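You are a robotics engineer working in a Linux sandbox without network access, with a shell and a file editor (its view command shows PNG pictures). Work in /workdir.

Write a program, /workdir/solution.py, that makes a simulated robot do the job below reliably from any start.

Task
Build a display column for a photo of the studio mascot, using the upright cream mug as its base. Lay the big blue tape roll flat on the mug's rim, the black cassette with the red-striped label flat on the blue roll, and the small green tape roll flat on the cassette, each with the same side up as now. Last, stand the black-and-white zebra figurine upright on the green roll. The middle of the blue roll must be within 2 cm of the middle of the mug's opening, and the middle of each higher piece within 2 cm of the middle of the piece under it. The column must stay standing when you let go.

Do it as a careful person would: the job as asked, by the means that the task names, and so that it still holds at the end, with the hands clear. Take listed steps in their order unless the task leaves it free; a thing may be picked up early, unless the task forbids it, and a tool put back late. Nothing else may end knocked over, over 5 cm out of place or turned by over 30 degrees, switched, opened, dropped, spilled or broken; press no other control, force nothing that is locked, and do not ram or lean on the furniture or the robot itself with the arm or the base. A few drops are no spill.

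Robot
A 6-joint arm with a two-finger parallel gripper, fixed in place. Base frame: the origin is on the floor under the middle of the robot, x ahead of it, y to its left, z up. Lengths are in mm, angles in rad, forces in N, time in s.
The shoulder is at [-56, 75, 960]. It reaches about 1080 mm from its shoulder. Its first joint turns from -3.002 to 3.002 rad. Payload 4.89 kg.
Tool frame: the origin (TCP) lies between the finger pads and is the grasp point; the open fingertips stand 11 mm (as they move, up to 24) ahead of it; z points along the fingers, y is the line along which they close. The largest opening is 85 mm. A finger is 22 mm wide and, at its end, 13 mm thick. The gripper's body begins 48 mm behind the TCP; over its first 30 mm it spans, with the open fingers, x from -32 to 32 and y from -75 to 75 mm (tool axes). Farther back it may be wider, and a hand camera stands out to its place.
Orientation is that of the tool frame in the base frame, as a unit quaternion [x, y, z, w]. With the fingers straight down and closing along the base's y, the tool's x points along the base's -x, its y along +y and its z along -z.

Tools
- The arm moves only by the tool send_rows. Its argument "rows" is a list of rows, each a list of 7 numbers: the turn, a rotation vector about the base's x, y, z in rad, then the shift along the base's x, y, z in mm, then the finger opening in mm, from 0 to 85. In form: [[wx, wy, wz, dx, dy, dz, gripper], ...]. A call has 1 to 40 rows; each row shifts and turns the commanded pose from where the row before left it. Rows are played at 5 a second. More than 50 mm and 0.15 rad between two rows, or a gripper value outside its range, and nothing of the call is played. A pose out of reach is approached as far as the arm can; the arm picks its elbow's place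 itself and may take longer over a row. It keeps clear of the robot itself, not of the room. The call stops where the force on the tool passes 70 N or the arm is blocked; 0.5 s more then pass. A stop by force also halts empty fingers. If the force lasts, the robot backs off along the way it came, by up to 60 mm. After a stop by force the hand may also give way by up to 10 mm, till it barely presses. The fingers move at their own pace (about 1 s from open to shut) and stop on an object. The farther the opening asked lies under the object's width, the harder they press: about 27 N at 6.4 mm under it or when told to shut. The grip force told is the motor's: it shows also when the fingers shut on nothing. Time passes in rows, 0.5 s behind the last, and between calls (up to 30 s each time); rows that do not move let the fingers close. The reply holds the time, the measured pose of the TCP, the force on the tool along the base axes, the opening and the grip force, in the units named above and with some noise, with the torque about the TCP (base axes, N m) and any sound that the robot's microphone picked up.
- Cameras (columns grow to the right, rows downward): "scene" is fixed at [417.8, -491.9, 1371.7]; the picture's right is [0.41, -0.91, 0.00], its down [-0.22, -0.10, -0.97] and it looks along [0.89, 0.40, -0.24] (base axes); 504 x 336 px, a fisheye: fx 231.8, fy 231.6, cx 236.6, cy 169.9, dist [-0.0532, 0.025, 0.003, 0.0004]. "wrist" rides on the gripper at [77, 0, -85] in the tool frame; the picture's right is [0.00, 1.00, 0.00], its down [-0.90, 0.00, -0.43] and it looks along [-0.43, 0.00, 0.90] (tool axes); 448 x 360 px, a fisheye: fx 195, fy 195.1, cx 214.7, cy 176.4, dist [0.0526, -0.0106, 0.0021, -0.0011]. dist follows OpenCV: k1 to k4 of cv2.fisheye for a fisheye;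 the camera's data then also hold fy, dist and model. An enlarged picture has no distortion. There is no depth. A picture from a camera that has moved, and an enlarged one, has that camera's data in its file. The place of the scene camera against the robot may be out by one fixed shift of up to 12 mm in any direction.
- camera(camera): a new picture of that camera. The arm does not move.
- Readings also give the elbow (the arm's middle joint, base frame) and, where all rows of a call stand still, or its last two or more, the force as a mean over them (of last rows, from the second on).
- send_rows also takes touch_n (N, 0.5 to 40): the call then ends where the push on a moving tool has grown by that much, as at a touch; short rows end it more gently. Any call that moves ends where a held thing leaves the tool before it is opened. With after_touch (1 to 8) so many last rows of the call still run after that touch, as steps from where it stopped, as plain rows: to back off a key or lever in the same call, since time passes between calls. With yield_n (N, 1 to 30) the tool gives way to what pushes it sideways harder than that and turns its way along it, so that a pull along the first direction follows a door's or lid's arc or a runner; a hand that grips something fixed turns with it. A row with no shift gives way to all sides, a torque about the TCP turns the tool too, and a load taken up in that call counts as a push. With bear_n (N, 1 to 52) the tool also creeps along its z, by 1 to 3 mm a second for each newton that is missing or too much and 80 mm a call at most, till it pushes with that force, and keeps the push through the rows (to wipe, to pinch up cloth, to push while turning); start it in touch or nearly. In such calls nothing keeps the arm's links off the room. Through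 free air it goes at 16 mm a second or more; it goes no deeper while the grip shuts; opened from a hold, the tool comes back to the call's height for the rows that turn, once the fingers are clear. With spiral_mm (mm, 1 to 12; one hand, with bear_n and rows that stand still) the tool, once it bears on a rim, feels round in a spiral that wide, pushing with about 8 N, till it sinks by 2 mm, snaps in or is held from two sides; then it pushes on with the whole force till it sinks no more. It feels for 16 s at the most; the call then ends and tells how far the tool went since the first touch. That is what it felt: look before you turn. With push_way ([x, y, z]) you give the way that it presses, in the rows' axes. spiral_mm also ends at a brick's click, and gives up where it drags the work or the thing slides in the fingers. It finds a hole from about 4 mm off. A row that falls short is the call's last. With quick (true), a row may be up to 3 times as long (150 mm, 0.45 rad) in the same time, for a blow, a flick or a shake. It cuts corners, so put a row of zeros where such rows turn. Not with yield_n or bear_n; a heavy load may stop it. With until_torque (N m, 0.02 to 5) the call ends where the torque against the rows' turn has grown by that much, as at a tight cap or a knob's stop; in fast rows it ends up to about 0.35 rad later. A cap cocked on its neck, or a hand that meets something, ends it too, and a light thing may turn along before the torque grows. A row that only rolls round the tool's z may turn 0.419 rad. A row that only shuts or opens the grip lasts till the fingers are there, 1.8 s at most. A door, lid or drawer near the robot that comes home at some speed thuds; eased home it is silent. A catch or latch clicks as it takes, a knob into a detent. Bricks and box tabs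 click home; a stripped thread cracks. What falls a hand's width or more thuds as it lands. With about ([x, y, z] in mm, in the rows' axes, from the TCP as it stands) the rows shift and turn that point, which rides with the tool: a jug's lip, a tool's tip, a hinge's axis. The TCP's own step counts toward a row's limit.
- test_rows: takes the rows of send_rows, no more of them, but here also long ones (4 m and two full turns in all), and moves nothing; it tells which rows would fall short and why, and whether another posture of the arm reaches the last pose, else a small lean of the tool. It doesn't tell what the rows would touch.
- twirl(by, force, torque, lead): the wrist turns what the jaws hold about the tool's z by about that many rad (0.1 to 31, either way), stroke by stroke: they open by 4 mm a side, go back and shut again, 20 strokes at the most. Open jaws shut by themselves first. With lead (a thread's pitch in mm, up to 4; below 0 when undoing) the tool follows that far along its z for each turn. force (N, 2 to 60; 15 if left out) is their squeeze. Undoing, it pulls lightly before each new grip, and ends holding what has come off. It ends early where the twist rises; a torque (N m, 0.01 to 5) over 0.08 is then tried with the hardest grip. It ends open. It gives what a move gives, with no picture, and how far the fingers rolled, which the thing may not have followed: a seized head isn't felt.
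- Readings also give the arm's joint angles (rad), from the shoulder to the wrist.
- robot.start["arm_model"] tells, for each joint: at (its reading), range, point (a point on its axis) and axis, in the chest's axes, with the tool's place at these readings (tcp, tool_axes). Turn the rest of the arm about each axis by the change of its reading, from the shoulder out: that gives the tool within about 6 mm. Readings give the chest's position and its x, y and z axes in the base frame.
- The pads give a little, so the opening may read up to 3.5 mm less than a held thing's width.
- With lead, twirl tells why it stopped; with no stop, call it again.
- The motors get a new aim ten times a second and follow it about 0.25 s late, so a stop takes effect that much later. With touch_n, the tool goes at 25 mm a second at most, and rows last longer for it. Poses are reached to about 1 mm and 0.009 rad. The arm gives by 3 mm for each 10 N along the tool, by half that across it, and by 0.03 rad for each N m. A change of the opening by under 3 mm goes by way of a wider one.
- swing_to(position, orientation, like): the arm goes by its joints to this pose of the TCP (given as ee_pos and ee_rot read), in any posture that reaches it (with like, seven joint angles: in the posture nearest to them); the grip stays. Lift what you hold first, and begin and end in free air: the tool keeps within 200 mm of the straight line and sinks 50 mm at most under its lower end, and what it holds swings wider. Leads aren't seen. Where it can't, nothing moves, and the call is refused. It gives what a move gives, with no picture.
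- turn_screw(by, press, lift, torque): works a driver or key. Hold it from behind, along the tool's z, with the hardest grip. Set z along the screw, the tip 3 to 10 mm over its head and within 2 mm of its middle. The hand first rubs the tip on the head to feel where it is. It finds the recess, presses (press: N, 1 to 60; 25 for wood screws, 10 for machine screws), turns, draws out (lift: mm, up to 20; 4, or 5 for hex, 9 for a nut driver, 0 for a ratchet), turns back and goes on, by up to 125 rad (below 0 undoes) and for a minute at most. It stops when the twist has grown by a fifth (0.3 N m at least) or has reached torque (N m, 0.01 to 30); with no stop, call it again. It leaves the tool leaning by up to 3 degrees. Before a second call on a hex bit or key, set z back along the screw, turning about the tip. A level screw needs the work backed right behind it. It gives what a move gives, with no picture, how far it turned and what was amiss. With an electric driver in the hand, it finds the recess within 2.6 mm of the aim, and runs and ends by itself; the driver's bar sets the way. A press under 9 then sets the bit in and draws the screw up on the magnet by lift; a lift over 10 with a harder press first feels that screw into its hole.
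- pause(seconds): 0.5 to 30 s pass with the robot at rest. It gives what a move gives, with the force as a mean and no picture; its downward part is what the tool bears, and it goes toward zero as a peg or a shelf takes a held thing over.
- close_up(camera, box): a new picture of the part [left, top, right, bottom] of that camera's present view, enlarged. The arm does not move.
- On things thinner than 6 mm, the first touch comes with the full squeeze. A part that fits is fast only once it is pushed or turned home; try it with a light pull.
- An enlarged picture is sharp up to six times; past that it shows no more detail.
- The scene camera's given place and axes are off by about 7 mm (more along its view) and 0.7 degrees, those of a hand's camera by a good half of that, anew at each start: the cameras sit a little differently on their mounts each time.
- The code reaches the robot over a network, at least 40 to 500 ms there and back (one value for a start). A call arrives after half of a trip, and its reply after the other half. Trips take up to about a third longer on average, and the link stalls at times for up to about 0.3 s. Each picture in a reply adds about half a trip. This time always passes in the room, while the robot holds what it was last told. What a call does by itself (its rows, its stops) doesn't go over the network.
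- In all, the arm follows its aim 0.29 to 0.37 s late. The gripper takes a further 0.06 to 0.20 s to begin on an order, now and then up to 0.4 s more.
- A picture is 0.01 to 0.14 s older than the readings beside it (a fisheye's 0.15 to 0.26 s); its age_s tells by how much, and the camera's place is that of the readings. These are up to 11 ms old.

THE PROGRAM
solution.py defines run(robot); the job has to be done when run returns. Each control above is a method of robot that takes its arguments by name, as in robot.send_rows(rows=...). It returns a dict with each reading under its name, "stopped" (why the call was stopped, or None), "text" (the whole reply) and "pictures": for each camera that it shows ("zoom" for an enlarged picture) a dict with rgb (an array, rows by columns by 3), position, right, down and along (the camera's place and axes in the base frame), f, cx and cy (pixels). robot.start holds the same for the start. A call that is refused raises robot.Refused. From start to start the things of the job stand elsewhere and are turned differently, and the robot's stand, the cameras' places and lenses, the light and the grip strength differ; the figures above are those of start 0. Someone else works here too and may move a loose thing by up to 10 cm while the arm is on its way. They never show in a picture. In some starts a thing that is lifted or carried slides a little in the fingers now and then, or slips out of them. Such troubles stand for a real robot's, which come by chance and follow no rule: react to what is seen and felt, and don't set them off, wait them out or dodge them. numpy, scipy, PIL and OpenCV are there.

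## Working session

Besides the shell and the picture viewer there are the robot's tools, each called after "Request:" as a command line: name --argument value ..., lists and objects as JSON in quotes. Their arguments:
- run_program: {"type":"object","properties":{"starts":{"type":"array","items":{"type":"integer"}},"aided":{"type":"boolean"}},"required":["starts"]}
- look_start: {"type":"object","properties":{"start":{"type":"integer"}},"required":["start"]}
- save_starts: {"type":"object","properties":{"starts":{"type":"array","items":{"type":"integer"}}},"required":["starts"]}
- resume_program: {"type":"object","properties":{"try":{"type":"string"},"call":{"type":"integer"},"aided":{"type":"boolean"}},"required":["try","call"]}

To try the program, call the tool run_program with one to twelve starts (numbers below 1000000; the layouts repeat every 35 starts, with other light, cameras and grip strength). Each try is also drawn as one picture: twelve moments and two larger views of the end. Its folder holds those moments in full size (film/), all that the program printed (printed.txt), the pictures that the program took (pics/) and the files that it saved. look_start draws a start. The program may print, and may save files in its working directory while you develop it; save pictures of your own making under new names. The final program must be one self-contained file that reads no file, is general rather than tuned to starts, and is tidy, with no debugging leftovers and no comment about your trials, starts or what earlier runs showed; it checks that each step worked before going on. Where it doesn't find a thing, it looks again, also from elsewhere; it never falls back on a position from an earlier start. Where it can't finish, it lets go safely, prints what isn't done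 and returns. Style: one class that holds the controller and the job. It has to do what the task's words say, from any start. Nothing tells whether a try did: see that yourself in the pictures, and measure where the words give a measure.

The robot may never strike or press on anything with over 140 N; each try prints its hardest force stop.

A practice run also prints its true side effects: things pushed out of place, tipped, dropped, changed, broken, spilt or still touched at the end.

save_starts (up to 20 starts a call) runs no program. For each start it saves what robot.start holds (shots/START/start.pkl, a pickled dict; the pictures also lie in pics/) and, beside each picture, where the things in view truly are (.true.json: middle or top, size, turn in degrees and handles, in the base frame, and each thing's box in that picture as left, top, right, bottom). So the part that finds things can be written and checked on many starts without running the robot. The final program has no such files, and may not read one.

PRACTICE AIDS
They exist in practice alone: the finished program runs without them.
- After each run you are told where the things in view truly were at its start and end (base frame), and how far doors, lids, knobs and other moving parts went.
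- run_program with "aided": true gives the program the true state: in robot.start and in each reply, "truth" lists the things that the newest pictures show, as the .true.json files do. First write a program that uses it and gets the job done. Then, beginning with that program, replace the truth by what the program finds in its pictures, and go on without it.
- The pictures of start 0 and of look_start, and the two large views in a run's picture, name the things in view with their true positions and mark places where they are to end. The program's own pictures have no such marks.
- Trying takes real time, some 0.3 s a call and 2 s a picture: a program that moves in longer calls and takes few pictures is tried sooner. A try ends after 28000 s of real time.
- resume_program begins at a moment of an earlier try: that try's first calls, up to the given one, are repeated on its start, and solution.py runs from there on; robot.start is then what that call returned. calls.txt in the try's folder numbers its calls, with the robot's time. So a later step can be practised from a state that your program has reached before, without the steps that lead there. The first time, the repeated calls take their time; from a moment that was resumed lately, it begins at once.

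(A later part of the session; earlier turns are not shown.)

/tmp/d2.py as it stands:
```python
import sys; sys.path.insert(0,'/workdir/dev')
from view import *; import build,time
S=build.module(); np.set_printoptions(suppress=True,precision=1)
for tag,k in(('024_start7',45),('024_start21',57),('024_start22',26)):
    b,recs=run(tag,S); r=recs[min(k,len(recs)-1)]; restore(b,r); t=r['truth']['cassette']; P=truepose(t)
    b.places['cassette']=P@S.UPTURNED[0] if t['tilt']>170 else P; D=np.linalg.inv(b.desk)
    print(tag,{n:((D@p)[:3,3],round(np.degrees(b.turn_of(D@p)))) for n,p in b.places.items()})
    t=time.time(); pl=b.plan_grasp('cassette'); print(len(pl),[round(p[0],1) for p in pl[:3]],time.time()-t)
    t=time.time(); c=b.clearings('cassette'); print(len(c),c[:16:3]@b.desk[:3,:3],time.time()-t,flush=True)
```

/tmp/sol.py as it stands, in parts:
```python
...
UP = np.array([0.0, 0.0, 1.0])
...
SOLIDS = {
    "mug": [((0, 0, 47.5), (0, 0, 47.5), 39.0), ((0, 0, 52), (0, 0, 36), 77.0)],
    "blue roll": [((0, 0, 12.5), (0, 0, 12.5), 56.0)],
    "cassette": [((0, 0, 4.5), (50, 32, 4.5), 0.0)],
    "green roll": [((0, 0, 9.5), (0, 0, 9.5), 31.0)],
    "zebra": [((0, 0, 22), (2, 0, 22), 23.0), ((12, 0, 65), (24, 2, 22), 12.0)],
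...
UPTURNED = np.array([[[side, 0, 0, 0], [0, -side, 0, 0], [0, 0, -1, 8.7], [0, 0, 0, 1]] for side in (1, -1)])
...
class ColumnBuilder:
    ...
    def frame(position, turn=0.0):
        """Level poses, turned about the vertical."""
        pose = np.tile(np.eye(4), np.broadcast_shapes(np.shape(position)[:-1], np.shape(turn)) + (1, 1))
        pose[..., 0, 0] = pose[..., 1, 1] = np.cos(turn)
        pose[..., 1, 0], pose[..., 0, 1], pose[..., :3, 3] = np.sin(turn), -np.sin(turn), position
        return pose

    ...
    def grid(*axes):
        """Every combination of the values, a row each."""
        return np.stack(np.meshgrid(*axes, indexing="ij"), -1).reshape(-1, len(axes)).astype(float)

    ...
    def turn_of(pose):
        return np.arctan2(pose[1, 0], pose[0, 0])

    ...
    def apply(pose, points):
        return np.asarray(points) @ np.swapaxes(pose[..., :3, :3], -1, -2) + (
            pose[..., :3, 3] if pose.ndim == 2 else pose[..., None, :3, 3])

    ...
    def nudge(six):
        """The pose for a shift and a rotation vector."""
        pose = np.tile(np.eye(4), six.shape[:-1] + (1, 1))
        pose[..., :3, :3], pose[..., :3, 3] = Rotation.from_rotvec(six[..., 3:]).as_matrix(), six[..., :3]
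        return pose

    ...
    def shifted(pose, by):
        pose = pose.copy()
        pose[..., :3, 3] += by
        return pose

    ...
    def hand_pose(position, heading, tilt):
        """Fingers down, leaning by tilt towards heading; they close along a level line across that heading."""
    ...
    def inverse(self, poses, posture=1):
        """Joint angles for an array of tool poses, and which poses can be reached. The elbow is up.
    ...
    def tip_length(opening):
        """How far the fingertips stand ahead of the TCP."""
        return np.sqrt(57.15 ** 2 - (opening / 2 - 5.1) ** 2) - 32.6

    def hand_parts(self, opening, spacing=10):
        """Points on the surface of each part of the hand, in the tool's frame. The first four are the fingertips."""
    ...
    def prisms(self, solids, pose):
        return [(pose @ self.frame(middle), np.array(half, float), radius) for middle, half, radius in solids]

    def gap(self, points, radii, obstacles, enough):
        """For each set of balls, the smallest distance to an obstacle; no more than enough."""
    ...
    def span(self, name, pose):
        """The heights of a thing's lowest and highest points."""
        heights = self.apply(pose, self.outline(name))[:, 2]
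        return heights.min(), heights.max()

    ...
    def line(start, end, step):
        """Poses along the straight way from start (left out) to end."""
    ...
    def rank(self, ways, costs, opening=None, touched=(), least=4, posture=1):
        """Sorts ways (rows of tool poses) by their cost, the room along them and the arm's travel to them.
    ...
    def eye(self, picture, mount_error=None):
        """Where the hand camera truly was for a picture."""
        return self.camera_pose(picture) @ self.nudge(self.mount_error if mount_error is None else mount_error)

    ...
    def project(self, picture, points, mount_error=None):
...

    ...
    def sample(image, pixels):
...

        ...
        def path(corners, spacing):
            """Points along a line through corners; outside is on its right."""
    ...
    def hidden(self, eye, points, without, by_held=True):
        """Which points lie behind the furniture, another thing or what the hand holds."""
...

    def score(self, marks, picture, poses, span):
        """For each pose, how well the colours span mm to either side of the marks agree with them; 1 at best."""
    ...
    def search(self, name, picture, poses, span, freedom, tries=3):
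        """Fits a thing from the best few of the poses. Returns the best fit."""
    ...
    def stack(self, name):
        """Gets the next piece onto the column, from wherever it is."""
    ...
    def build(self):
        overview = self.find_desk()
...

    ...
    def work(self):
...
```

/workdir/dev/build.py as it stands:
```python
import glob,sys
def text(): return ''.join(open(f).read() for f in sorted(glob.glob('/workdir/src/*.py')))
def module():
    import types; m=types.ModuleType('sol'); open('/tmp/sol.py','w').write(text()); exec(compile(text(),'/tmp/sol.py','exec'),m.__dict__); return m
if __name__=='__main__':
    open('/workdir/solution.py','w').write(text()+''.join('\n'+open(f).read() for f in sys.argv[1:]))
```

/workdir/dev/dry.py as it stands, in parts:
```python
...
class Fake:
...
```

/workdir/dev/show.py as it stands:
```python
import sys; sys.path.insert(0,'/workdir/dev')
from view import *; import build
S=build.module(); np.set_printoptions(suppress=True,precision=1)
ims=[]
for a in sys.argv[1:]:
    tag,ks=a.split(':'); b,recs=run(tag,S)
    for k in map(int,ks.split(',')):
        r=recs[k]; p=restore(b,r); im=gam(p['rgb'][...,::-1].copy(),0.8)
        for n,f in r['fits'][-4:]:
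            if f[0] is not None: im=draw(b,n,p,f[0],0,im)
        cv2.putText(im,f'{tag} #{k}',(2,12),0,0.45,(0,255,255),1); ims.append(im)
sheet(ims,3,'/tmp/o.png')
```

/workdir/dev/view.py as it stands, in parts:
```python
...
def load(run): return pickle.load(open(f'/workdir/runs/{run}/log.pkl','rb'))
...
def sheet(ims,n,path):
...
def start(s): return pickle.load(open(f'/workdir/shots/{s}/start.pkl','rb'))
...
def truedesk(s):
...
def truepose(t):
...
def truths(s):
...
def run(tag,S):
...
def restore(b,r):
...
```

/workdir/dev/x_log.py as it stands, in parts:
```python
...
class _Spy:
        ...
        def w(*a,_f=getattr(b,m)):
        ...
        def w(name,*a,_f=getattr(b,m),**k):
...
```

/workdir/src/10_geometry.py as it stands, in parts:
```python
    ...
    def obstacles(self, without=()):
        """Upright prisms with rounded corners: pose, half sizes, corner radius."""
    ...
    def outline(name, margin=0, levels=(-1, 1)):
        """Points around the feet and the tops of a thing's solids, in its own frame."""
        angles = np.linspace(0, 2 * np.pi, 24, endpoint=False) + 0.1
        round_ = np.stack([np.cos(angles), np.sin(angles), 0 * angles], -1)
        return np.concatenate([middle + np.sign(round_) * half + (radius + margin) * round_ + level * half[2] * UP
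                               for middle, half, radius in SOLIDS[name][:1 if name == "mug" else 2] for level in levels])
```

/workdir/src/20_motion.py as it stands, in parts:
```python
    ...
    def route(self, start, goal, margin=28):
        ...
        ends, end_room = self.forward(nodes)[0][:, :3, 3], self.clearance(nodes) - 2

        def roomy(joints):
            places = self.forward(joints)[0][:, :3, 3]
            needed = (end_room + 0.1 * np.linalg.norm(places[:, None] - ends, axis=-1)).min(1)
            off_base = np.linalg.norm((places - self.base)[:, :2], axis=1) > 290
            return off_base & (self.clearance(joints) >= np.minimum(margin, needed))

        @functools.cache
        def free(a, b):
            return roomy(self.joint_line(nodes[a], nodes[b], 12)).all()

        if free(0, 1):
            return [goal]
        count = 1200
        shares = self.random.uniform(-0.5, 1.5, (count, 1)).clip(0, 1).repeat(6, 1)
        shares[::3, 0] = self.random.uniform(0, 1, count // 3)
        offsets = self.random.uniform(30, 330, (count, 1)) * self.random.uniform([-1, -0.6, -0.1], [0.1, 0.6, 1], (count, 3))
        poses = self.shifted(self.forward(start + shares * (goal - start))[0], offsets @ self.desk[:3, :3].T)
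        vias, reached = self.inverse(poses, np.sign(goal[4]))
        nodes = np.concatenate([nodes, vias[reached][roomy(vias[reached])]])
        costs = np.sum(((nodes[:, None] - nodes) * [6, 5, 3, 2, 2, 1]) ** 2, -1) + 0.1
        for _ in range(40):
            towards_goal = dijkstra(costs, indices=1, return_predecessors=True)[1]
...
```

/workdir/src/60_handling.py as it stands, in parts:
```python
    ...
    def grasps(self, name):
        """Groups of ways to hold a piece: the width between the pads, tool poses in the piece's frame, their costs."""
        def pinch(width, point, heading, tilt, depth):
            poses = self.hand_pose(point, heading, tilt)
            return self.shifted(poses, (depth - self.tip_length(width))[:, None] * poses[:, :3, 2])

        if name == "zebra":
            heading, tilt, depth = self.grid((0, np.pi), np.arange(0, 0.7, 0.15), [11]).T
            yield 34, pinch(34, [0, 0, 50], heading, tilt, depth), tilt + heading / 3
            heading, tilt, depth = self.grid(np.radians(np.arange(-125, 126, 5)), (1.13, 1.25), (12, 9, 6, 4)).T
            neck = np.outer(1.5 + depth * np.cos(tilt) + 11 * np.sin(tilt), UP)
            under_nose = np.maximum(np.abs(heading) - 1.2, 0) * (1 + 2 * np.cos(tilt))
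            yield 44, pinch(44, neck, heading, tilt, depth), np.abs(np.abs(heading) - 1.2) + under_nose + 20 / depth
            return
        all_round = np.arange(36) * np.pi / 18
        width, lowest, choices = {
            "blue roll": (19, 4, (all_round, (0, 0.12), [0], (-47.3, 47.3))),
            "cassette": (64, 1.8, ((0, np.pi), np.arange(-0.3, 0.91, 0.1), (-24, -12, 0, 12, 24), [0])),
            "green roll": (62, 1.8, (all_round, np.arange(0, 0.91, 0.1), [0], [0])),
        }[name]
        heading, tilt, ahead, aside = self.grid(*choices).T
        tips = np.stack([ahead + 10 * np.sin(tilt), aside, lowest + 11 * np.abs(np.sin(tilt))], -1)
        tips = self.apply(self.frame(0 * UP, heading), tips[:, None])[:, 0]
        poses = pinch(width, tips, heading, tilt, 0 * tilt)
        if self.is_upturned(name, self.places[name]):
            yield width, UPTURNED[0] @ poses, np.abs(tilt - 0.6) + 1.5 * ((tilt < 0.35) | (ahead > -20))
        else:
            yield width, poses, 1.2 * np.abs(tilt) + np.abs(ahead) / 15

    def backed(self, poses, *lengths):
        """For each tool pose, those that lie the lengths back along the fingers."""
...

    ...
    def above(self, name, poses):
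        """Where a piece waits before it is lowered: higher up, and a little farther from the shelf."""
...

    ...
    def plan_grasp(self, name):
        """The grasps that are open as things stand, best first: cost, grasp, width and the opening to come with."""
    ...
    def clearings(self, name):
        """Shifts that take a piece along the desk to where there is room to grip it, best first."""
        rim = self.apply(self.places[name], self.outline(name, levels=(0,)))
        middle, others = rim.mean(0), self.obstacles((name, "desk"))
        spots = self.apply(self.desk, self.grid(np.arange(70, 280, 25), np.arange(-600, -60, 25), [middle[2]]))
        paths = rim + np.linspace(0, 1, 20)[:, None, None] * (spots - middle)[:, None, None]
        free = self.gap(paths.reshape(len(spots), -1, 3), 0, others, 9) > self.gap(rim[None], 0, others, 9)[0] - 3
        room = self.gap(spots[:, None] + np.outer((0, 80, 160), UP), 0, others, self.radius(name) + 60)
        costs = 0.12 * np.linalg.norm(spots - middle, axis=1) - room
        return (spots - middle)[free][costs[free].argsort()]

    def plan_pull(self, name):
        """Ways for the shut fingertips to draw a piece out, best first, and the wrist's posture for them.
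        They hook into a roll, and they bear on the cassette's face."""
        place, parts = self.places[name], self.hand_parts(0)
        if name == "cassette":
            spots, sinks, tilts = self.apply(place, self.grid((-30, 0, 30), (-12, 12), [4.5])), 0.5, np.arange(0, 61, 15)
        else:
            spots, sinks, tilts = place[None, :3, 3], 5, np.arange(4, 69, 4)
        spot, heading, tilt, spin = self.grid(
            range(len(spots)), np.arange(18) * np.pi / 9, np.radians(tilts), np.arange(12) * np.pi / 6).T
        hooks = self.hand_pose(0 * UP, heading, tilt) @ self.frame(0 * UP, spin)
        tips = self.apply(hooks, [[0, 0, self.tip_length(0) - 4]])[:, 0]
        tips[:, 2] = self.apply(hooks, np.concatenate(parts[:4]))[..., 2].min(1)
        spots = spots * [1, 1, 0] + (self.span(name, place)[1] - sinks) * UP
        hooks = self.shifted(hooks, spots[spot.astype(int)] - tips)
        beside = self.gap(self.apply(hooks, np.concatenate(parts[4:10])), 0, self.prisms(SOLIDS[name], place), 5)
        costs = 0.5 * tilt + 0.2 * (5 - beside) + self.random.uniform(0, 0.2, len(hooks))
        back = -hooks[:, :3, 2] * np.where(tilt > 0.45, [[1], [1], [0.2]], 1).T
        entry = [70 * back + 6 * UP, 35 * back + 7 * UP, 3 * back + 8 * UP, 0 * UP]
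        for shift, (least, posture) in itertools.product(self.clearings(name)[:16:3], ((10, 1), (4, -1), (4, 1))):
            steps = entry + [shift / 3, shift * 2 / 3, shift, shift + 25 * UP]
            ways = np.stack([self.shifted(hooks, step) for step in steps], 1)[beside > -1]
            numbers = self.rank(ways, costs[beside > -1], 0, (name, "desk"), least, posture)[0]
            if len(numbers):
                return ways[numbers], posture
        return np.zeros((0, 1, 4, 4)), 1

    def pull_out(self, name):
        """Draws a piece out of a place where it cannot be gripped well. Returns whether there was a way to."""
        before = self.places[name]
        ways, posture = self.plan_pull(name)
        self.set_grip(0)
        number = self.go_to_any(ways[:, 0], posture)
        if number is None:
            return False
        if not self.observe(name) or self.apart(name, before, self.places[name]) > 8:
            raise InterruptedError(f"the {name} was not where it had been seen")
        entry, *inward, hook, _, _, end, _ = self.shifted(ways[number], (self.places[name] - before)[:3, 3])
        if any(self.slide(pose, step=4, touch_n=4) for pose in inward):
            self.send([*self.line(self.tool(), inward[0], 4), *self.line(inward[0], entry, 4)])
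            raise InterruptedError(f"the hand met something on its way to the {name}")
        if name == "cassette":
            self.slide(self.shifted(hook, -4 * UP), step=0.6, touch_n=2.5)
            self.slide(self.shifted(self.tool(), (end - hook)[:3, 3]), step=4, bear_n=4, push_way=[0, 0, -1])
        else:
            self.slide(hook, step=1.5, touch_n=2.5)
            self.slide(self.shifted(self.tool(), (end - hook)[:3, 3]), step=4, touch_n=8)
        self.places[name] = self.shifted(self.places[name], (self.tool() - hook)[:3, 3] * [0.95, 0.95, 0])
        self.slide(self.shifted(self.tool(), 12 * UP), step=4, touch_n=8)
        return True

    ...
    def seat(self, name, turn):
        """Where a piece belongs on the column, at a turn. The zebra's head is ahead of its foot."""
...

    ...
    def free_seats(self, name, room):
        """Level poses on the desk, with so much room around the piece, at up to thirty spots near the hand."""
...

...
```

```bash
cd /workdir/dev; cat > /tmp/e3.py <<'E'
import sys; sys.path.insert(0,'/tmp'); from ed import sub
f='60_handling.py'
sub(f,'''        paths = rim + np.linspace(0, 1, 20)[:, None, None] * (spots - middle)[:, None, None]
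''','''        paths = rim + np.linspace(0, 1, 20)[:, None, None] * (spots - middle)[:, None, None]
''')
old=open('/workdir/src/'+f).read()
a=old.index('    def plan_pull'); b=old.index('    def pull_out')
new='''    def hooks(self, name):
        """Tool poses at which the shut fingertips hook into a roll or bear on the cassette's face, and their costs."""
        place, parts = self.places[name], self.hand_parts(0)
        if name == "cassette":
            spots, depth, tilts = self.grid((-32, 0, 32), (-12, 12), [4.5]), 0.5, np.arange(0, 61, 15)
        else:
            spots, depth, tilts = np.zeros((1, 3)), 5, np.arange(4, 69, 4)
        spots = self.apply(place, spots) * [1, 1, 0] + (self.span(name, place)[1] - depth) * UP
        heading, tilt, spin = self.grid(np.arange(24) * np.pi / 12, np.radians(tilts), np.arange(16) * np.pi / 8).T
        hooks = self.hand_pose(0 * UP, heading, tilt) @ self.frame(0 * UP, spin)
        tips = self.apply(hooks, [[0, 0, self.tip_length(0) - 4]])[:, 0]
        tips[:, 2] = self.apply(hooks, np.concatenate(parts[:4]))[..., 2].min(1)
        hooks = np.concatenate([self.shifted(hooks, spot - tips) for spot in spots])
        beside = self.gap(self.apply(hooks, np.concatenate(parts[4:10])[::3]), 0, self.prisms(SOLIDS[name], place), 5)
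        costs = 0.5 * np.tile(tilt, len(spots)) + 0.2 * (5 - beside) + self.random.uniform(0, 0.2, len(hooks))
        return hooks[beside > -1], costs[beside > -1]

    def plan_pull(self, name):
        """Ways to draw a piece out, best first, and the wrist's posture for them."""
        hooks, costs = self.hooks(name)
        back = -hooks[:, :3, 2]
        back[back[:, 2] < 0.9] *= [1.2, 1.2, 0.15]
        entries = np.stack([self.shifted(hooks, far * back + 8 * UP) for far in (60, 30, 3)] + [hooks], 1)
        options = []
        for least, posture in ((10, 1), (4, -1), (4, 1)):
            numbers = self.rank(entries[:, ::-1], costs, 0, (name, "desk"), least, posture)[0]
            options.append((numbers[:500], least, posture))
        for shift, (numbers, least, posture) in itertools.product(self.clearings(name)[:24:3], options):
            steps = [self.shifted(hooks[numbers], step) for step in (shift / 3, shift * 2 / 3, shift, shift + 15 * UP)]
            ways = np.concatenate([entries[numbers], np.stack(steps, 1)], 1)
            best = self.rank(ways, costs[numbers], 0, (name, "desk"), least, posture)[0]
            if len(best):
                return ways[best], posture
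        return entries[:0], 1

'''
open('/workdir/src/'+f,'w').write(old[:a]+new+old[b:])
E
python3 /tmp/e3.py; cat >> /tmp/d2.py <<'E'
    t=time.time(); w,po=b.plan_pull('cassette'); print(len(w),po,time.time()-t,flush=True)
    if len(w): print((D@w[0,3])[:3,2:].T,(D@w[0,6])[:3,3])
E
timeout 400 python3 /tmp/d2.py
```

```text
024_start7 {'green roll': (array([ 208.8, -380.8,  800. ]), -6), 'mug': (array([  66.4, -462.6,  800. ]), -10), 'blue roll': (array([  66.9, -462.7,  895. ]), 55), 'cassette': (array([ 149.9, -464.7,  808.7]), -107)}
0 [] 0.20464682579040527
7 [[ 20.1 -10.3  -0. ]
 [ -4.9 -10.3  -0. ]
 [-79.9 -10.3  -0. ]] 0.08703923225402832
9 1 46.63451600074768
[[  -0.    -0.7   -0.7]
 [ 170.8 -423.3  834.6]] [ 165.9 -433.6  834.6]
024_start21 {'green roll': (array([ 400.6, -317.3,  800. ]), 0), 'mug': (array([ 129.6, -499.2,  800. ]), 4), 'blue roll': (array([ 129.4, -498.5,  895. ]), 5), 'cassette': (array([ 249.1, -216.7,  808.7]), 135)}
34 [np.float64(4.7), np.float64(4.8), np.float64(4.9)] 0.3234701156616211
89 [[-154.1   16.7    0. ]
 [-179.1   16.7    0. ]
 [-179.1   66.7    0. ]
 [-179.1   -8.3    0. ]
 [ -79.1   -8.3    0. ]
 [-154.1   66.7    0. ]] 0.042212486267089844
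495 1 40.39801287651062
[[   0.2    0.1   -1. ]
 [ 212.9 -204.1  835.1]] [  58.8 -187.3  835.1]
024_start22 {'green roll': (array([ 378.6, -272.9,  800. ]), -4), 'mug': (array([ 115.5, -451.5,  800. ]), 14), 'cassette': (array([ 271.4, -270.2,  800. ]), -86), 'blue roll': (array([ 115.4, -452. ,  895. ]), 45)}
0 [] 0.11106181144714355
79 [[-151.4   45.2   -0. ]
 [-176.4   45.2   -0. ]
 [-201.4   45.2   -0. ]
 [-201.4  145.2   -0. ]
 [ -76.4   20.2   -0. ]
 [-176.4  120.2   -0. ]] 0.05556511878967285
494 1 24.389751434326172
[[   0.5    0.1   -0.9]
 [ 247.4 -241.7  836.1]] [  96.  -196.5  836.1]
```

```bash
cd /workdir/dev; cat > /tmp/e4.py <<'E'
import sys; sys.path.insert(0,'/tmp'); from ed import sub
f='60_handling.py'
sub(f,'''        paths = rim + np.linspace(0, 1, 20)[:, None, None] * (spots - middle)[:, None, None]
''','''        paths = rim + np.linspace(0, 1, 20)[:, None, None] * (spots - middle)[:, None, None, :]
''')
sub(f,'''        paths = rim + np.linspace(0, 1, 20)[:, None, None] * (spots - middle)[:, None, None, :]
        free = self.gap(paths.reshape(len(spots), -1, 3), 0, others, 9) > self.gap(rim[None], 0, others, 9)[0] - 3
''','''        paths = np.concatenate([rim + share * (spots - middle)[:, None] for share in np.linspace(0, 1, 20)], 1)
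        free = self.gap(paths, 0, others, 9) > self.gap(rim[None], 0, others, 9)[0] - 3
''')
sub(f,'''        options = []
        for least, posture in ((10, 1), (4, -1), (4, 1)):
            numbers = self.rank(entries[:, ::-1], costs, 0, (name, "desk"), least, posture)[0]
            options.append((numbers[:500], least, posture))
        for shift, (numbers, least, posture) in itertools.product(self.clearings(name)[:24:3], options):
''','''
        @functools.cache
        def enterable(least, posture):
            return self.rank(entries, costs, 0, (name, "desk"), least, posture)[0][:400]

        for shift, (least, posture) in itertools.product(self.clearings(name)[:24:3], ((10, 1), (4, -1), (4, 1))):
            numbers = enterable(least, posture)
''')
sub(f,'''        hooks = np.concatenate([self.shifted(hooks, spot - tips) for spot in spots])
''','''        hooks = self.shifted(hooks, self.random.choice(spots, len(hooks)) - tips)
''')
sub(f,'0.5 * np.tile(tilt, len(spots))','0.5 * tilt')
sub(f,'0.5, np.arange(0, 61, 15)','0.5, np.arange(0, 61, 5)')
E
python3 /tmp/e4.py; timeout 400 python3 /tmp/d2.py &
cat > /tmp/d3.py <<'E'
import sys; sys.path.insert(0,'/workdir/dev')
from dry import *
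s=11; R=Fake(start(s)); b=S.ColumnBuilder(R); D=truedesk(s); T=truths(s); b.desk=D; b.places=dict(T); b.places.pop('zebra',None)
b.places['cassette']=T['cassette']@S.UPTURNED[0]; b.places['blue roll']=b.seat('blue roll',0)
print((np.linalg.inv(D)@T['cassette'])[:3,3],np.degrees(b.turn_of(np.linalg.inv(D)@T['cassette'])),np.linalg.solve(D,[*b.base,1]))
for p in b.plan_grasp('cassette')[:5]: print(round(p[0],2),p[1][:3,2:].T.ravel())
E
python3 /tmp/d3.py; wait
```

```text
[  74.91 -176.17  800.  ] -90.0 [-358.41 -807.61  960.1     1.  ]
2.81 [  0.39   0.     0.92 -27.05   0.   -13.8 ]
3.0 [ -0.48  -0.     0.88  27.75   0.   -14.02]
3.09 [ -0.39  -0.     0.92  27.05   0.   -13.8 ]
3.24 [ -0.56  -0.     0.83  28.42   0.   -14.02]
3.98 [ -0.1   -0.     1.   -23.22  -0.   -11.93]
024_start7 {'green roll': (array([ 208.8, -380.8,  800. ]), -6), 'mug': (array([  66.4, -462.6,  800. ]), -10), 'blue roll': (array([  66.9, -462.7,  895. ]), 55), 'cassette': (array([ 149.9, -464.7,  808.7]), -107)}
0 [] 0.31728506088256836
7 [[ 20.1 -10.3  -0. ]
 [ -4.9 -10.3  -0. ]
 [-79.9 -10.3  -0. ]] 0.08426070213317871
3 1 12.949974536895752
[[  -0.    -0.6   -0.8]
 [ 170.8 -424.6  835.2]] [ 165.9 -434.9  835.2]
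024_start21 {'green roll': (array([ 400.6, -317.3,  800. ]), 0), 'mug': (array([ 129.6, -499.2,  800. ]), 4), 'blue roll': (array([ 129.4, -498.5,  895. ]), 5), 'cassette': (array([ 249.1, -216.7,  808.7]), 135)}
34 [np.float64(4.7), np.float64(4.8), np.float64(4.9)] 0.21461725234985352
89 [[-154.1   16.7    0. ]
 [-179.1   16.7    0. ]
 [-179.1   66.7    0. ]
 [-179.1   -8.3    0. ]
 [ -79.1   -8.3    0. ]
 [-154.1   66.7    0. ]] 0.040923357009887695
386 1 7.750443458557129
[[   0.2    0.1   -1. ]
 [ 214.9 -204.5  834.4]] [  60.8 -187.7  834.4]
024_start22 {'green roll': (array([ 378.6, -272.9,  800. ]), -4), 'mug': (array([ 115.5, -451.5,  800. ]), 14), 'cassette': (array([ 271.4, -270.2,  800. ]), -86), 'blue roll': (array([ 115.4, -452. ,  895. ]), 45)}
0 [] 0.10912084579467773
79 [[-151.4   45.2   -0. ]
 [-176.4   45.2   -0. ]
 [-201.4   45.2   -0. ]
 [-201.4  145.2   -0. ]
 [ -76.4   20.2   -0. ]
 [-176.4  120.2   -0. ]] 0.05283689498901367
343 1 5.560012340545654
[[   0.4   -0.1   -0.9]
 [ 253.3 -300.7  836.1]] [ 101.9 -255.5  836.1]
```

```bash
cd /workdir/dev; cat > /tmp/e5.py <<'E'
import sys; sys.path.insert(0,'/tmp'); from ed import sub
sub('10_geometry.py','''        return np.concatenate([middle + np.sign(round_) * half + (radius + margin) * round_ + level * half[2] * UP
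                               for middle, half, radius in SOLIDS[name][:1 if name == "mug" else 2] for level in levels])''',
'''        square = np.clip(2 * round_, -1, 1)
        return np.concatenate([middle + (square + level * UP) * half + (radius + margin) * round_ for level in levels
                               for middle, half, radius in SOLIDS[name][:1 if name == "mug" else 2]])''')
E
python3 /tmp/e5.py; cat > /tmp/d4.py <<'E'
import sys; sys.path.insert(0,'/workdir/dev')
from view import *; import build,time
S=build.module(); np.set_printoptions(suppress=True,precision=1)
b,recs=run('024_start7',S); r=recs[45]; restore(b,r); t=r['truth']['cassette']; P=truepose(t); b.places['cassette']=P@S.UPTURNED[0]; D=np.linalg.inv(b.desk)
print(b.clearings('cassette')@b.desk[:3,:3])
rim=b.apply(b.places['cassette'],b.outline('cassette',levels=(0,))); sh=b.desk[:3,:3]@[-30,-85,0]
path=np.concatenate([rim+s*sh for s in np.linspace(0,1,20)])
for o in b.obstacles(('cassette','desk')):
    g=b.gap(path[None],0,[o],30)[0]
    if g<30: print((D@o[0])[:3,3],o[1],g,b.gap(rim[None],0,[o],30))
E
python3 /tmp/d4.py
```

```text
[[-29.9 -85.3  -0. ]
 [ -4.9 -35.3  -0. ]
 [ -4.9 -10.3  -0. ]]
[ 281. -538.  830.] [82. 85. 30.] 11.339166411144085 [12.1]
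[ 130.  -839.   808.5] [ 57.5 211.    8.5] 21.07699527542141 [30.]
[ 208.8 -380.8  809.5] [0.  0.  9.5] 16.54904929068673 [16.5]
[  66.4 -462.6  847.5] [ 0.   0.  47.5] 6.42142181561303 [9.9]
[  66.4 -462.6  852. ] [ 0.  0. 36.] 11.79999999999984 [11.8]
```

```bash
cd /workdir/dev; cat > /tmp/e6.py <<'E'
import sys; sys.path.insert(0,'/tmp'); from ed import sub
sub('60_handling.py','> self.gap(rim[None], 0, others, 9)[0] - 3','> self.gap(rim[None], 0, others, 5)[0] - 1')
sub('60_handling.py','self.grid(np.arange(70, 280, 25), np.arange(-600, -60, 25), [middle[2]])','self.grid(np.arange(70, 280, 20), np.arange(-600, -60, 20), [middle[2]])')
sub('60_handling.py','self.clearings(name)[:24:3]','self.clearings(name)[:32:4]')
E
python3 /tmp/e6.py; cat >> /tmp/d3.py <<'E'
name='cassette'; b.places.pop(name); b.grip=0; b.width=64
for tilt in (.4,.5,.6,.7,.8):
  for ahead in (-24,-33):
    tips=np.array([ahead+10*np.sin(tilt),0,1.8+11*np.sin(tilt)]); g=b.hand_pose(tips,0.,tilt); g=b.shifted(g,-b.tip_length(64)*g[:3,2]); below=S.UPTURNED[0]@g; b.held=name,np.linalg.inv(below)
    over = np.diag([1, 1, -1, 1]) @ b.shifted(below, -8.7 * S.UP) @ np.diag([-1, 1, 1, 1]); end = np.sign(below[0, 2]); swing = np.array([below, *b.line(below, over, 110)])
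    out=[]
    for room in (60,30,5):
        seats = b.free_seats(name, room) @ b.nudge(np.array([0, 0, 50, 0, end * np.pi / 2, 0]))
        ways = seats[:, None] @ swing
        ways = np.concatenate([b.above(name, ways[:, :1]), ways, b.backed(ways[:, -1], 45)], 1)
        out.append((len(ways),int(b.inverse(ways)[1].all(1).sum()),len(b.rank(ways, np.zeros(len(ways)), 78, (name, "desk"), 8)[0])))
    print(tilt,ahead,out)
E
python3 /tmp/d3.py | tail -10
```

```text
0.4 -24 [(96, 18, 0), (360, 62, 0), (360, 115, 0)]
0.4 -33 [(96, 18, 0), (360, 62, 0), (360, 111, 0)]
0.5 -24 [(96, 22, 5), (360, 77, 7), (360, 133, 4)]
0.5 -33 [(96, 22, 11), (360, 77, 15), (360, 129, 5)]
0.6 -24 [(96, 27, 15), (360, 92, 33), (360, 141, 22)]
0.6 -33 [(96, 27, 15), (360, 91, 46), (360, 149, 27)]
0.7 -24 [(96, 34, 22), (360, 113, 68), (360, 182, 40)]
0.7 -33 [(96, 32, 24), (360, 108, 72), (360, 189, 57)]
0.8 -24 [(96, 38, 31), (360, 136, 96), (360, 207, 78)]
0.8 -33 [(96, 38, 33), (360, 135, 98), (360, 221, 102)]
```

```bash
cd /workdir/dev; cat > /tmp/e7.py <<'E'
import sys; sys.path.insert(0,'/tmp'); from ed import sub
sub('60_handling.py','np.abs(tilt - 0.6) + 1.5 * ((tilt < 0.35) | (ahead > -20))','np.abs(tilt - 0.7) + 2.5 * ((tilt < 0.55) | (ahead > -20))')
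E
python3 /tmp/e7.py; cat > res.sh <<'E'
#!/bin/bash
# usage: res.sh RUN REC
cd /workdir/dev
cat > x_res.py <<X
RESUME=('$1',$2)
def _main(spy,b):
    b.build=b.stack_all; b.work()
X
python3 build.py x_log.py x_res.py
python3 -c "
import pickle; r=pickle.load(open('/workdir/runs/$1/log.pkl','rb'))[1][$2]; print('call',r['call'],r['column'],r['held'] and r['held'][0])"
E
chmod +x res.sh; ./res.sh 024_start7 25; sed -n 60,63p ../runs/024_start7/calls.txt | cut -c1-100
```

```text
call 62 ['mug', 'blue roll'] None
60 106.4 s send_rows
61 108.2 s send_rows
62 108.3 s close_up
63 108.6 s close_up
```

Request:
resume_program --try "024_start7" --call 62 --aided true

```text
start 7: the program ran to its end; ended at 198 s after 36 calls; force stops 0; side effects: tape tipped; tape was dropped, not set down; picture: runs/025_start7/film.png
truly, at the start (base frame, mm): masking tape middle [788.0, -50.0, 812.0], turned -143.0 degrees; mug middle [654.0, -126.0, 847.0], turned 173.0 degrees; cassette middle [900.0, 39.0, 804.0], turned -135.0 degrees; insulating tape middle [836.0, -172.0, 809.0], turned -8.0 degrees; zebra figurine middle [437.0, -741.0, 1056.0], turned -157.0 degrees; controller phones knob middle [588.0, -472.0, 875.0], turned to 0.0 degrees (shut 0.0, open 270.0); controller volume knob middle [549.0, -507.0, 877.0], turned to 100.0 degrees (shut 0.0, open 270.0); space bar middle [482.0, -348.0, 807.0], slid to -0.0 (shut 0.0, open 2.0); alt key middle [532.0, -300.0, 807.0], slid to -0.0 (shut 0.0, open 2.0); wooden shim middle [799.0, -396.0, 973.0], turned -149.0 degrees; j key middle [488.0, -392.0, 810.0], slid to -0.0 (shut 0.0, open 2.0); shift key middle [572.0, -288.0, 809.0], slid to -0.0 (shut 0.0, open 2.0); k key middle [475.0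, -405.0, 810.0], slid to -0.0 (shut 0.0, open 2.0); caps key middle [588.0, -298.0, 810.0], slid to -0.0 (shut 0.0, open 2.0); alt key middle [431.0, -396.0, 807.0], slid to -0.0 (shut 0.0, open 2.0); tab key middle [602.0, -309.0, 812.0], slid to -0.0 (shut 0.0, open 2.0)
truly, at the end (base frame, mm): masking tape middle [672.0, -129.0, 907.0], turned -139.0 degrees; mug middle [654.0, -126.0, 847.0], turned 173.0 degrees; cassette middle [772.0, -157.0, 814.0], turned -125.0 degrees; insulating tape middle [837.0, -173.0, 809.0], turned -9.0 degrees; zebra figurine middle [437.0, -741.0, 1056.0], turned -157.0 degrees
truly, parts that move: controller phones knob turns from 0 (shut) to 270 (open) degrees: 0 at the start, 0 to 0 on the way, 0 at the end; controller volume knob turns from 0 (shut) to 270 (open) degrees: 100 at the start, 100 to 100 on the way, 100 at the end; space bar slides from 0 (shut) to 2 (open) mm: -0 at the start, -0 to -0 on the way, -0 at the end; alt key slides from 0 (shut) to 2 (open) mm: -0 at the start, -0 to -0 on the way, -0 at the end; j key slides from 0 (shut) to 2 (open) mm: -0 at the start, -0 to -0 on the way, -0 at the end; shift key slides from 0 (shut) to 2 (open) mm: -0 at the start, -0 to -0 on the way, -0 at the end; k key slides from 0 (shut) to 2 (open) mm: -0 at the start, -0 to -0 on the way, -0 at the end; caps key slides from 0 (shut) to 2 (open) mm: -0 at the start, -0 to -0 on the way, -0 at the end
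solution.py:1399: RuntimeWarning: invalid value encountered in arccos
  if t and r[0] is not None: e='err %s tilt %s/%s'%(r1((r[0]-_truepose(t))[:3,3]),r1(np.degrees(np.arccos(min(r[0][2,2],1)))),t['tilt'])
Stopped: the cassette was not found.
Not done: cassette, green roll, zebra not on the column.
```

```bash
cd /workdir/dev; sed -i 's/np.arccos(min(r\[0\]\[2,2\],1))/np.arccos(np.clip(r[0][2,2],-1,1))/' x_log.py; cut -c1-110 ../runs/025_start7/trace.txt | grep -v 'cassette 0\.[0-4]' | tail -40; python3 show.py 025_start7:10,11,14,15,18,19
```

```text
62 108 check_column
62 108 locate blue roll
64 111   #0 blue roll 1.0 88 err [0.4, -0.3, -0.0] tilt 0.0/0
64 111 stack cassette
64 111 locate cassette
67 114   #2 cassette 0.53 66 err [16.7, -145.1, 88.0] tilt 0.0/163
67 114   #2 cassette 0.7 28 err [-4.7, -97.9, 96.7] tilt 180.0/163
67 114   #2 cassette 0.7 28 err [-4.9, -98.0, 96.7] tilt 180.0/163
70 122   #4 cassette 0.55 68 err [-155.7, -140.1, 88.0] tilt 0.0/163
70 122   #4 cassette 0.53 18 err [-33.8, -116.7, 96.7] tilt 180.0/163
70 122   #4 cassette 0.53 18 err [-34.0, -116.8, 96.7] tilt nan/163
73 132   #6 cassette 0.56 69 err [-4.9, -112.1, 88.0] tilt 0.0/163
73 132   #6 cassette 0.7 28 err [-6.1, -105.7, 96.7] tilt 180.0/163
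73 132   #6 cassette 0.7 28 err [-5.9, -105.5, 96.7] tilt 180.0/163
76 141   #8 cassette 0.67 58 err [-5.6, -112.0, 88.0] tilt 0.0/163
76 141 survey
79 151   #10 cassette 0.56 14 err [22.7, 6.9, 8.7] tilt 180.0/163
79 151   #10 cassette 0.56 14 err [22.6, 6.8, 8.7] tilt 180.0/163
81 151   #12 cassette 0.58 34 err [52.4, -367.9, -0.0] tilt 0.0/163
81 151   #12 cassette 1.0 9 err [106.5, -284.2, 8.7] tilt 180.0/163
81 151   #12 cassette 1.0 9 err [106.3, -284.0, 8.7] tilt 180.0/163
86 165   #16 cassette 0.52 14 err [20.4, 1.0, 8.7] tilt 180.0/163
86 165   #16 cassette 0.52 14 err [20.5, 1.2, 8.7] tilt 180.0/163
90 165   #20 cassette 0.61 17 err [440.1, 75.6, 8.7] tilt 180.0/163
90 165   #20 cassette 0.61 17 err [440.2, 75.5, 8.7] tilt 180.0/163
92 181   #21 cassette 0.65 20 err [6.1, -1.3, 8.7] tilt 180.0/163
92 181   #21 cassette 0.69 22 err [5.8, -1.5, 8.7] tilt 180.0/163
97 181   #26 cassette 0.67 2 err [362.2, 151.9, -0.0] tilt 0.0/163
97 181 stand_clear
98 198 end cpu 55
```

View /tmp/o.png

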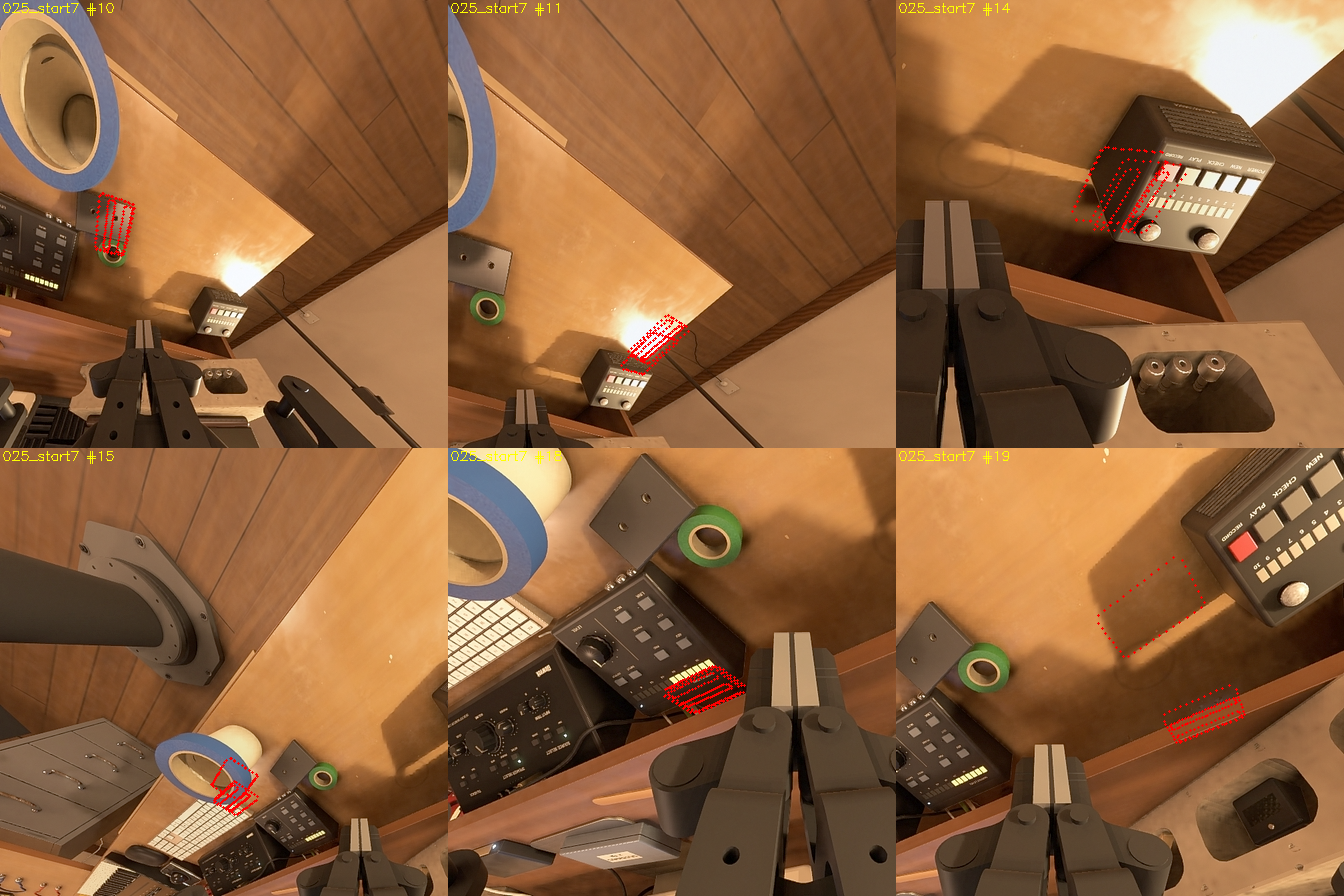

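```bash
cd /workdir/dev; cat > /tmp/h5.py <<'E'
import sys; sys.path.insert(0,'/workdir/dev')
from view import *; import build,time
S=build.module(); np.set_printoptions(suppress=True,precision=1); UP=S.UP
def rest(self,name,poses,heights):
    return self.shifted(poses,(heights-self.apply(poses,self.outline(name)[::3])[...,2].min(1))[:,None]*UP)
def hunt(self,name,picture,spots,count,spans,keep=400):
    side=self.random.choice([np.eye(4),S.UPTURNED[0]],count)
    heading,turn,lean=self.random.uniform(0,1,(3,count))
    poses=self.hand_pose(self.random.choice(spots,count),7*heading,np.pi-1.3*lean**1.5)@self.frame(0*UP,7*turn)@side
    poses=rest(self,name,poses,poses[:,2,3]-side[:,2,3])
    marks=self.marks[name]
    for span in spans:
        few=marks[::3] if len(poses)>20000 else marks
        best=poses[self.score(few,picture,poses,span).argsort()[-keep:]]
        poses=best.repeat(20,0)@self.nudge(self.random.normal(0,span*np.array([.5,.5,.5,.025,.025,.012]),(20*keep,6)))
        poses=rest(self,name,poses,800)
    return self.search(name,picture,poses,2,S.LOOSE)
b,recs=run('025_start7',S)
cfg=eval(sys.argv[1])
for k in (2,4,6,8,10,11,15,16,18,19,21,22):
    r=recs[k]; p=restore(b,r); b.places.pop('cassette',None); c=np.array(r['truth']['cassette']['centre'],float)
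    spots=b.grid(np.arange(-120,120,4),np.arange(-120,120,4),[0])+[c[0]+30,c[1]-20,800]
    spots=spots[b.gap((spots+25*UP)[:,None],0,b.obstacles(S.ORDER),20)>15]
    t=time.time(); f=hunt(b,'cassette',p,spots,*cfg); print(k,round(f[1],2),f[2],b.apply(f[0],[0,0,4.35])-c,round(np.degrees(np.arccos(f[0][2,2]))),'%.1fs'%(time.time()-t),end=' | ')
print()
E
python3 /tmp/h5.py "(200000,(7,5,3))" & python3 /tmp/h5.py "(300000,(5,4,3))" > /tmp/o2.txt; wait; cat /tmp/o2.txt
```

```text
2 1.0 5 [-61.   79.6  42.8] 107 6.2s | 4 1.0 15 [-42.8  94.4  34.6] 57 6.5s | 6 1.0 3 [-47.9  61.4  43.3] 75 7.8s | 8 1.0 3 [-47.3  70.5  41.2] 69 10.2s | 10 0.68 27 [34.3 -9.5 40. ] 111 7.9s | 11 0.63 24 [72.8 -5.2 39.7] 110 12.8s | 15 0.0 0 [-92.   14.7  34.3] 54 5.2s | 16 0.83 30 [ 41.7 -63.7  33.4] 50 11.4s | 18 0.68 27 [ 47.8 -68.1  34. ] 125 15.4s | 19 0.78 28 [ 44.7 -66.9  34.4] 134 10.9s | 21 1.0 3 [-75.4  36.3  40.4] 64 5.6s | 22 1.0 2 [-92.   19.7  31.8] 120 7.1s | 
2 1.0 5 [-56.8  71.6  42.7] 76 14.1s | 4 1.0 12 [-41.4  92.   35. ] 58 8.7s | 6 1.0 3 [-51.   70.9  43.2] 73 10.6s | 8 1.0 4 [-43.5  57.4  41.9] 73 8.9s | 10 1.0 4 [-88.1 -40.8  41.8] 69 15.6s | 11 0.63 24 [ 71.4 -11.9  43.5] 78 13.3s | 15 0.82 32 [ 41.1 -68.7  28.1] 53 15.1s | 16 0.85 33 [ 38.  -60.5  31.8] 52 12.0s | 18 0.65 26 [ 52.4 -68.1  40.3] 59 9.0s | 19 0.68 27 [ 59.3 -71.9  37.9] 125 6.0s | 21 1.0 1 [-92.3  21.1  32.8] 121 6.5s | 22 1.0 4 [-77.6  31.1  38.8] 63 6.4s | 
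```

```bash
cd /workdir/dev; cat > /tmp/h6.py <<'E'
import sys; sys.path.insert(0,'/workdir/dev')
from view import *; import build,time
S=build.module(); np.set_printoptions(suppress=True,precision=1); UP=S.UP
ims=[]
for tag,ks in(('025_start7',(2,4,6,10,18)),('024_start21',(41,55,57,59)),('024_start19',(31,)),('024_start24',(2,)),('023_start25',(3,))):
  b,recs=run(tag,S)
  for k in ks:
    r=recs[k]; p=restore(b,r); x=np.log(cv2.GaussianBlur(p['colour'],(0,0),1.5))@S.PALE; m=np.median(x[p['clear']>0])
    ims.append(cv2.resize(cv2.applyColorMap(np.uint8(np.clip((x+3)*70,0,255)),cv2.COLORMAP_TURBO),(300,300)))
sheet(ims,4,'/tmp/o.png')
E
python3 /tmp/h6.py
```

```text
(no output)
```

View /tmp/o.png

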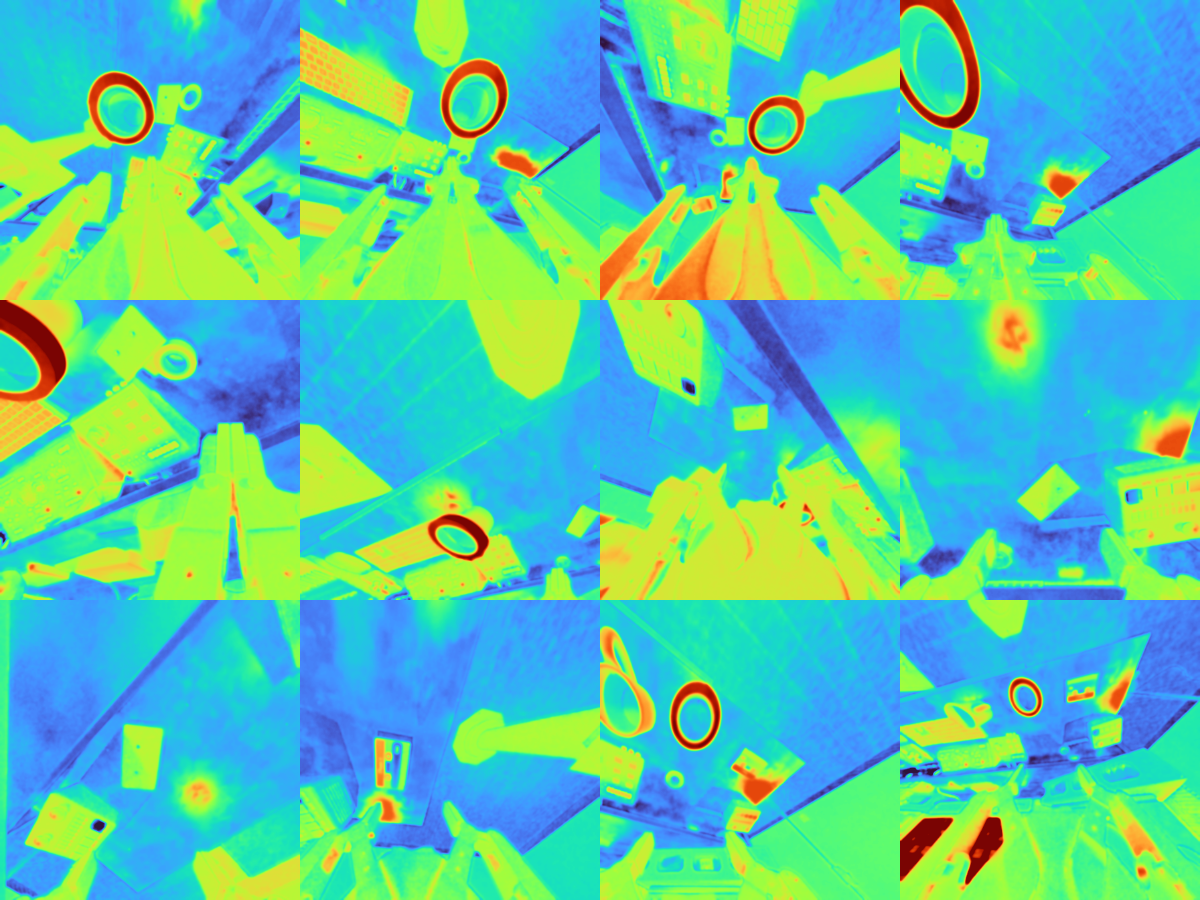

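```bash
cd /workdir/dev; cat > /tmp/h5.py <<'E'
import sys; sys.path.insert(0,'/workdir/dev')
from view import *; import build,time
S=build.module(); np.set_printoptions(suppress=True,precision=1); UP=S.UP
def covered(self,name,picture,spots):
    pixels=self.project(picture,(spots+5*UP)[:,None])
    pale=self.sample(np.log(cv2.GaussianBlur(picture["colour"],(0,0),1))@S.PALE,pixels)[:,0]
    seen=self.sample(picture['clear'],pixels)[:,0]>.99
    spots=spots[seen&(pale>np.percentile(pale[seen],30)+0.55)]
    spots=spots[~self.hidden(self.eye(picture)[:3,3],spots+5*UP,(name,'desk'))]
    return spots[np.sum(np.linalg.norm(spots[:,None]-spots,axis=-1)<9,1)>17]
def hunt(self,name,picture,spots,count,spans,keep=300):
    spots=covered(self,name,picture,spots); print(len(spots),end=':')
    if not len(spots): return np.eye(4),0,0
    eye=self.eye(picture)[:3,3]
    heading,turn,lean=self.random.uniform(0,1,(3,count))
    poses=self.hand_pose(0*UP,7*heading,np.pi-1.2*lean**1.5)@self.frame(0*UP,7*turn)@self.random.choice([np.eye(4),S.UPTURNED[0]],count)
    spots=self.random.choice(spots,count); ground=spots[:,2]
    height=-self.apply(poses,self.outline(name)[::3])[...,2].min(1)
    poses=self.shifted(poses,spots+(height/(eye[2]-ground))[:,None]*(eye-spots))
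    marks=self.marks[name]
    for span in spans:
        few=marks[::3] if len(poses)>20000 else marks
        rays=eye-poses[:,:3,3]; facing=np.abs(np.sum(rays*poses[:,:3,2],1))/np.linalg.norm(rays,axis=1)
        best=poses[(self.score(few,picture,poses,span)*np.minimum(facing,.6)).argsort()[-keep:]]
        poses=best.repeat(20,0)@self.nudge(self.random.normal(0,span*np.array([.5,.5,.5,.025,.025,.012]),(20*keep,6)))
        poses=self.shifted(poses,(800-self.apply(poses,self.outline(name)[::3])[...,2].min(1))[:,None]*UP)
    return self.search(name,picture,poses,2,S.LOOSE)
b,recs=run('025_start7',S)
cfg=eval(sys.argv[1]); M=b.marks['cassette']; M[M[:,4].any(-1),5]=eval(sys.argv[2])
for k in (2,4,6,8,10,11,15,16,18,19,21,22):
    r=recs[k]; p=restore(b,r); b.places.pop('cassette',None); c=np.array(r['truth']['cassette']['centre'],float)
    spots=b.grid(np.arange(-120,120,4),np.arange(-120,120,4),[0])+[c[0]+30,c[1]-20,800]
    spots=spots[b.gap((spots+25*UP)[:,None],0,b.obstacles(S.ORDER),20)>15]
    t=time.time(); f=hunt(b,'cassette',p,spots,*cfg); print(k,round(f[1],2),f[2],b.apply(f[0],[0,0,4.35])-c,round(np.degrees(np.arccos(f[0][2,2]))),'%.1fs'%(time.time()-t),end=' | ')
print()
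E
python3 /tmp/h5.py "(80000,(5,4,3))" ".35*S.PALE-S.BRIGHT" & python3 /tmp/h5.py "(80000,(5,4,3))" ".7*S.PALE-.5*S.BRIGHT" > /tmp/o2.txt; wait; cat /tmp/o2.txt
```

```text
217:2 0.8 24 [ 6.8 18.5 28.4] 127 2.7s | 132:4 0.74 17 [ 1.6 13.2 11.6] 161 2.3s | 211:6 0.82 23 [ 0.7  3.4 15.6] 153 2.1s | 203:8 0.75 21 [ 1.3  3.  12.9] 156 2.3s | 250:10 0.52 14 [-15.    5.2  42.1] 111 2.9s | 235:11 0.74 17 [-3.   5.3 21.8] 149 2.6s | 277:15 0.68 27 [19.6 29.1 39.6] 99 2.7s | 275:16 0.59 19 [-0.7  0.8  1.2] 163 2.1s | 273:18 0.84 27 [-0.1  1.1  3. ] 162 2.3s | 273:19 0.49 17 [23.3 24.8 38.2] 124 2.6s | 276:21 0.81 26 [ 1.1 -4.1  3.4] 161 2.0s | 285:22 0.84 26 [ 0.2 -1.7  0.5] 162 4.2s | 
217:2 0.58 19 [27.4  7.6  6.9] 156 2.5s | 132:4 0.75 15 [ 0.4 14.2 18.7] 154 2.2s | 211:6 0.77 17 [ 2.  -2.  -5.1] 173 2.4s | 203:8 0.81 22 [ 1.9 -1.2 -3.4] 170 2.5s | 250:10 0.67 24 [ 4.8 17.2 37.2] 124 2.7s | 235:11 0.64 25 [ 8.1 21.9 37.7] 116 2.7s | 277:15 0.69 22 [-0.3  0.   2.2] 164 2.6s | 275:16 0.62 20 [0.5 1.3 4.9] 165 2.2s | 273:18 0.78 25 [-0.6 -0.3  0.2] 163 2.5s | 273:19 0.66 21 [-0.8 -1.2 -1.1] 163 2.2s | 276:21 0.79 27 [ 3.9 -3.9  5.8] 162 2.1s | 285:22 0.85 29 [ 3.1 -3.4  6.7] 163 3.7s | 
```

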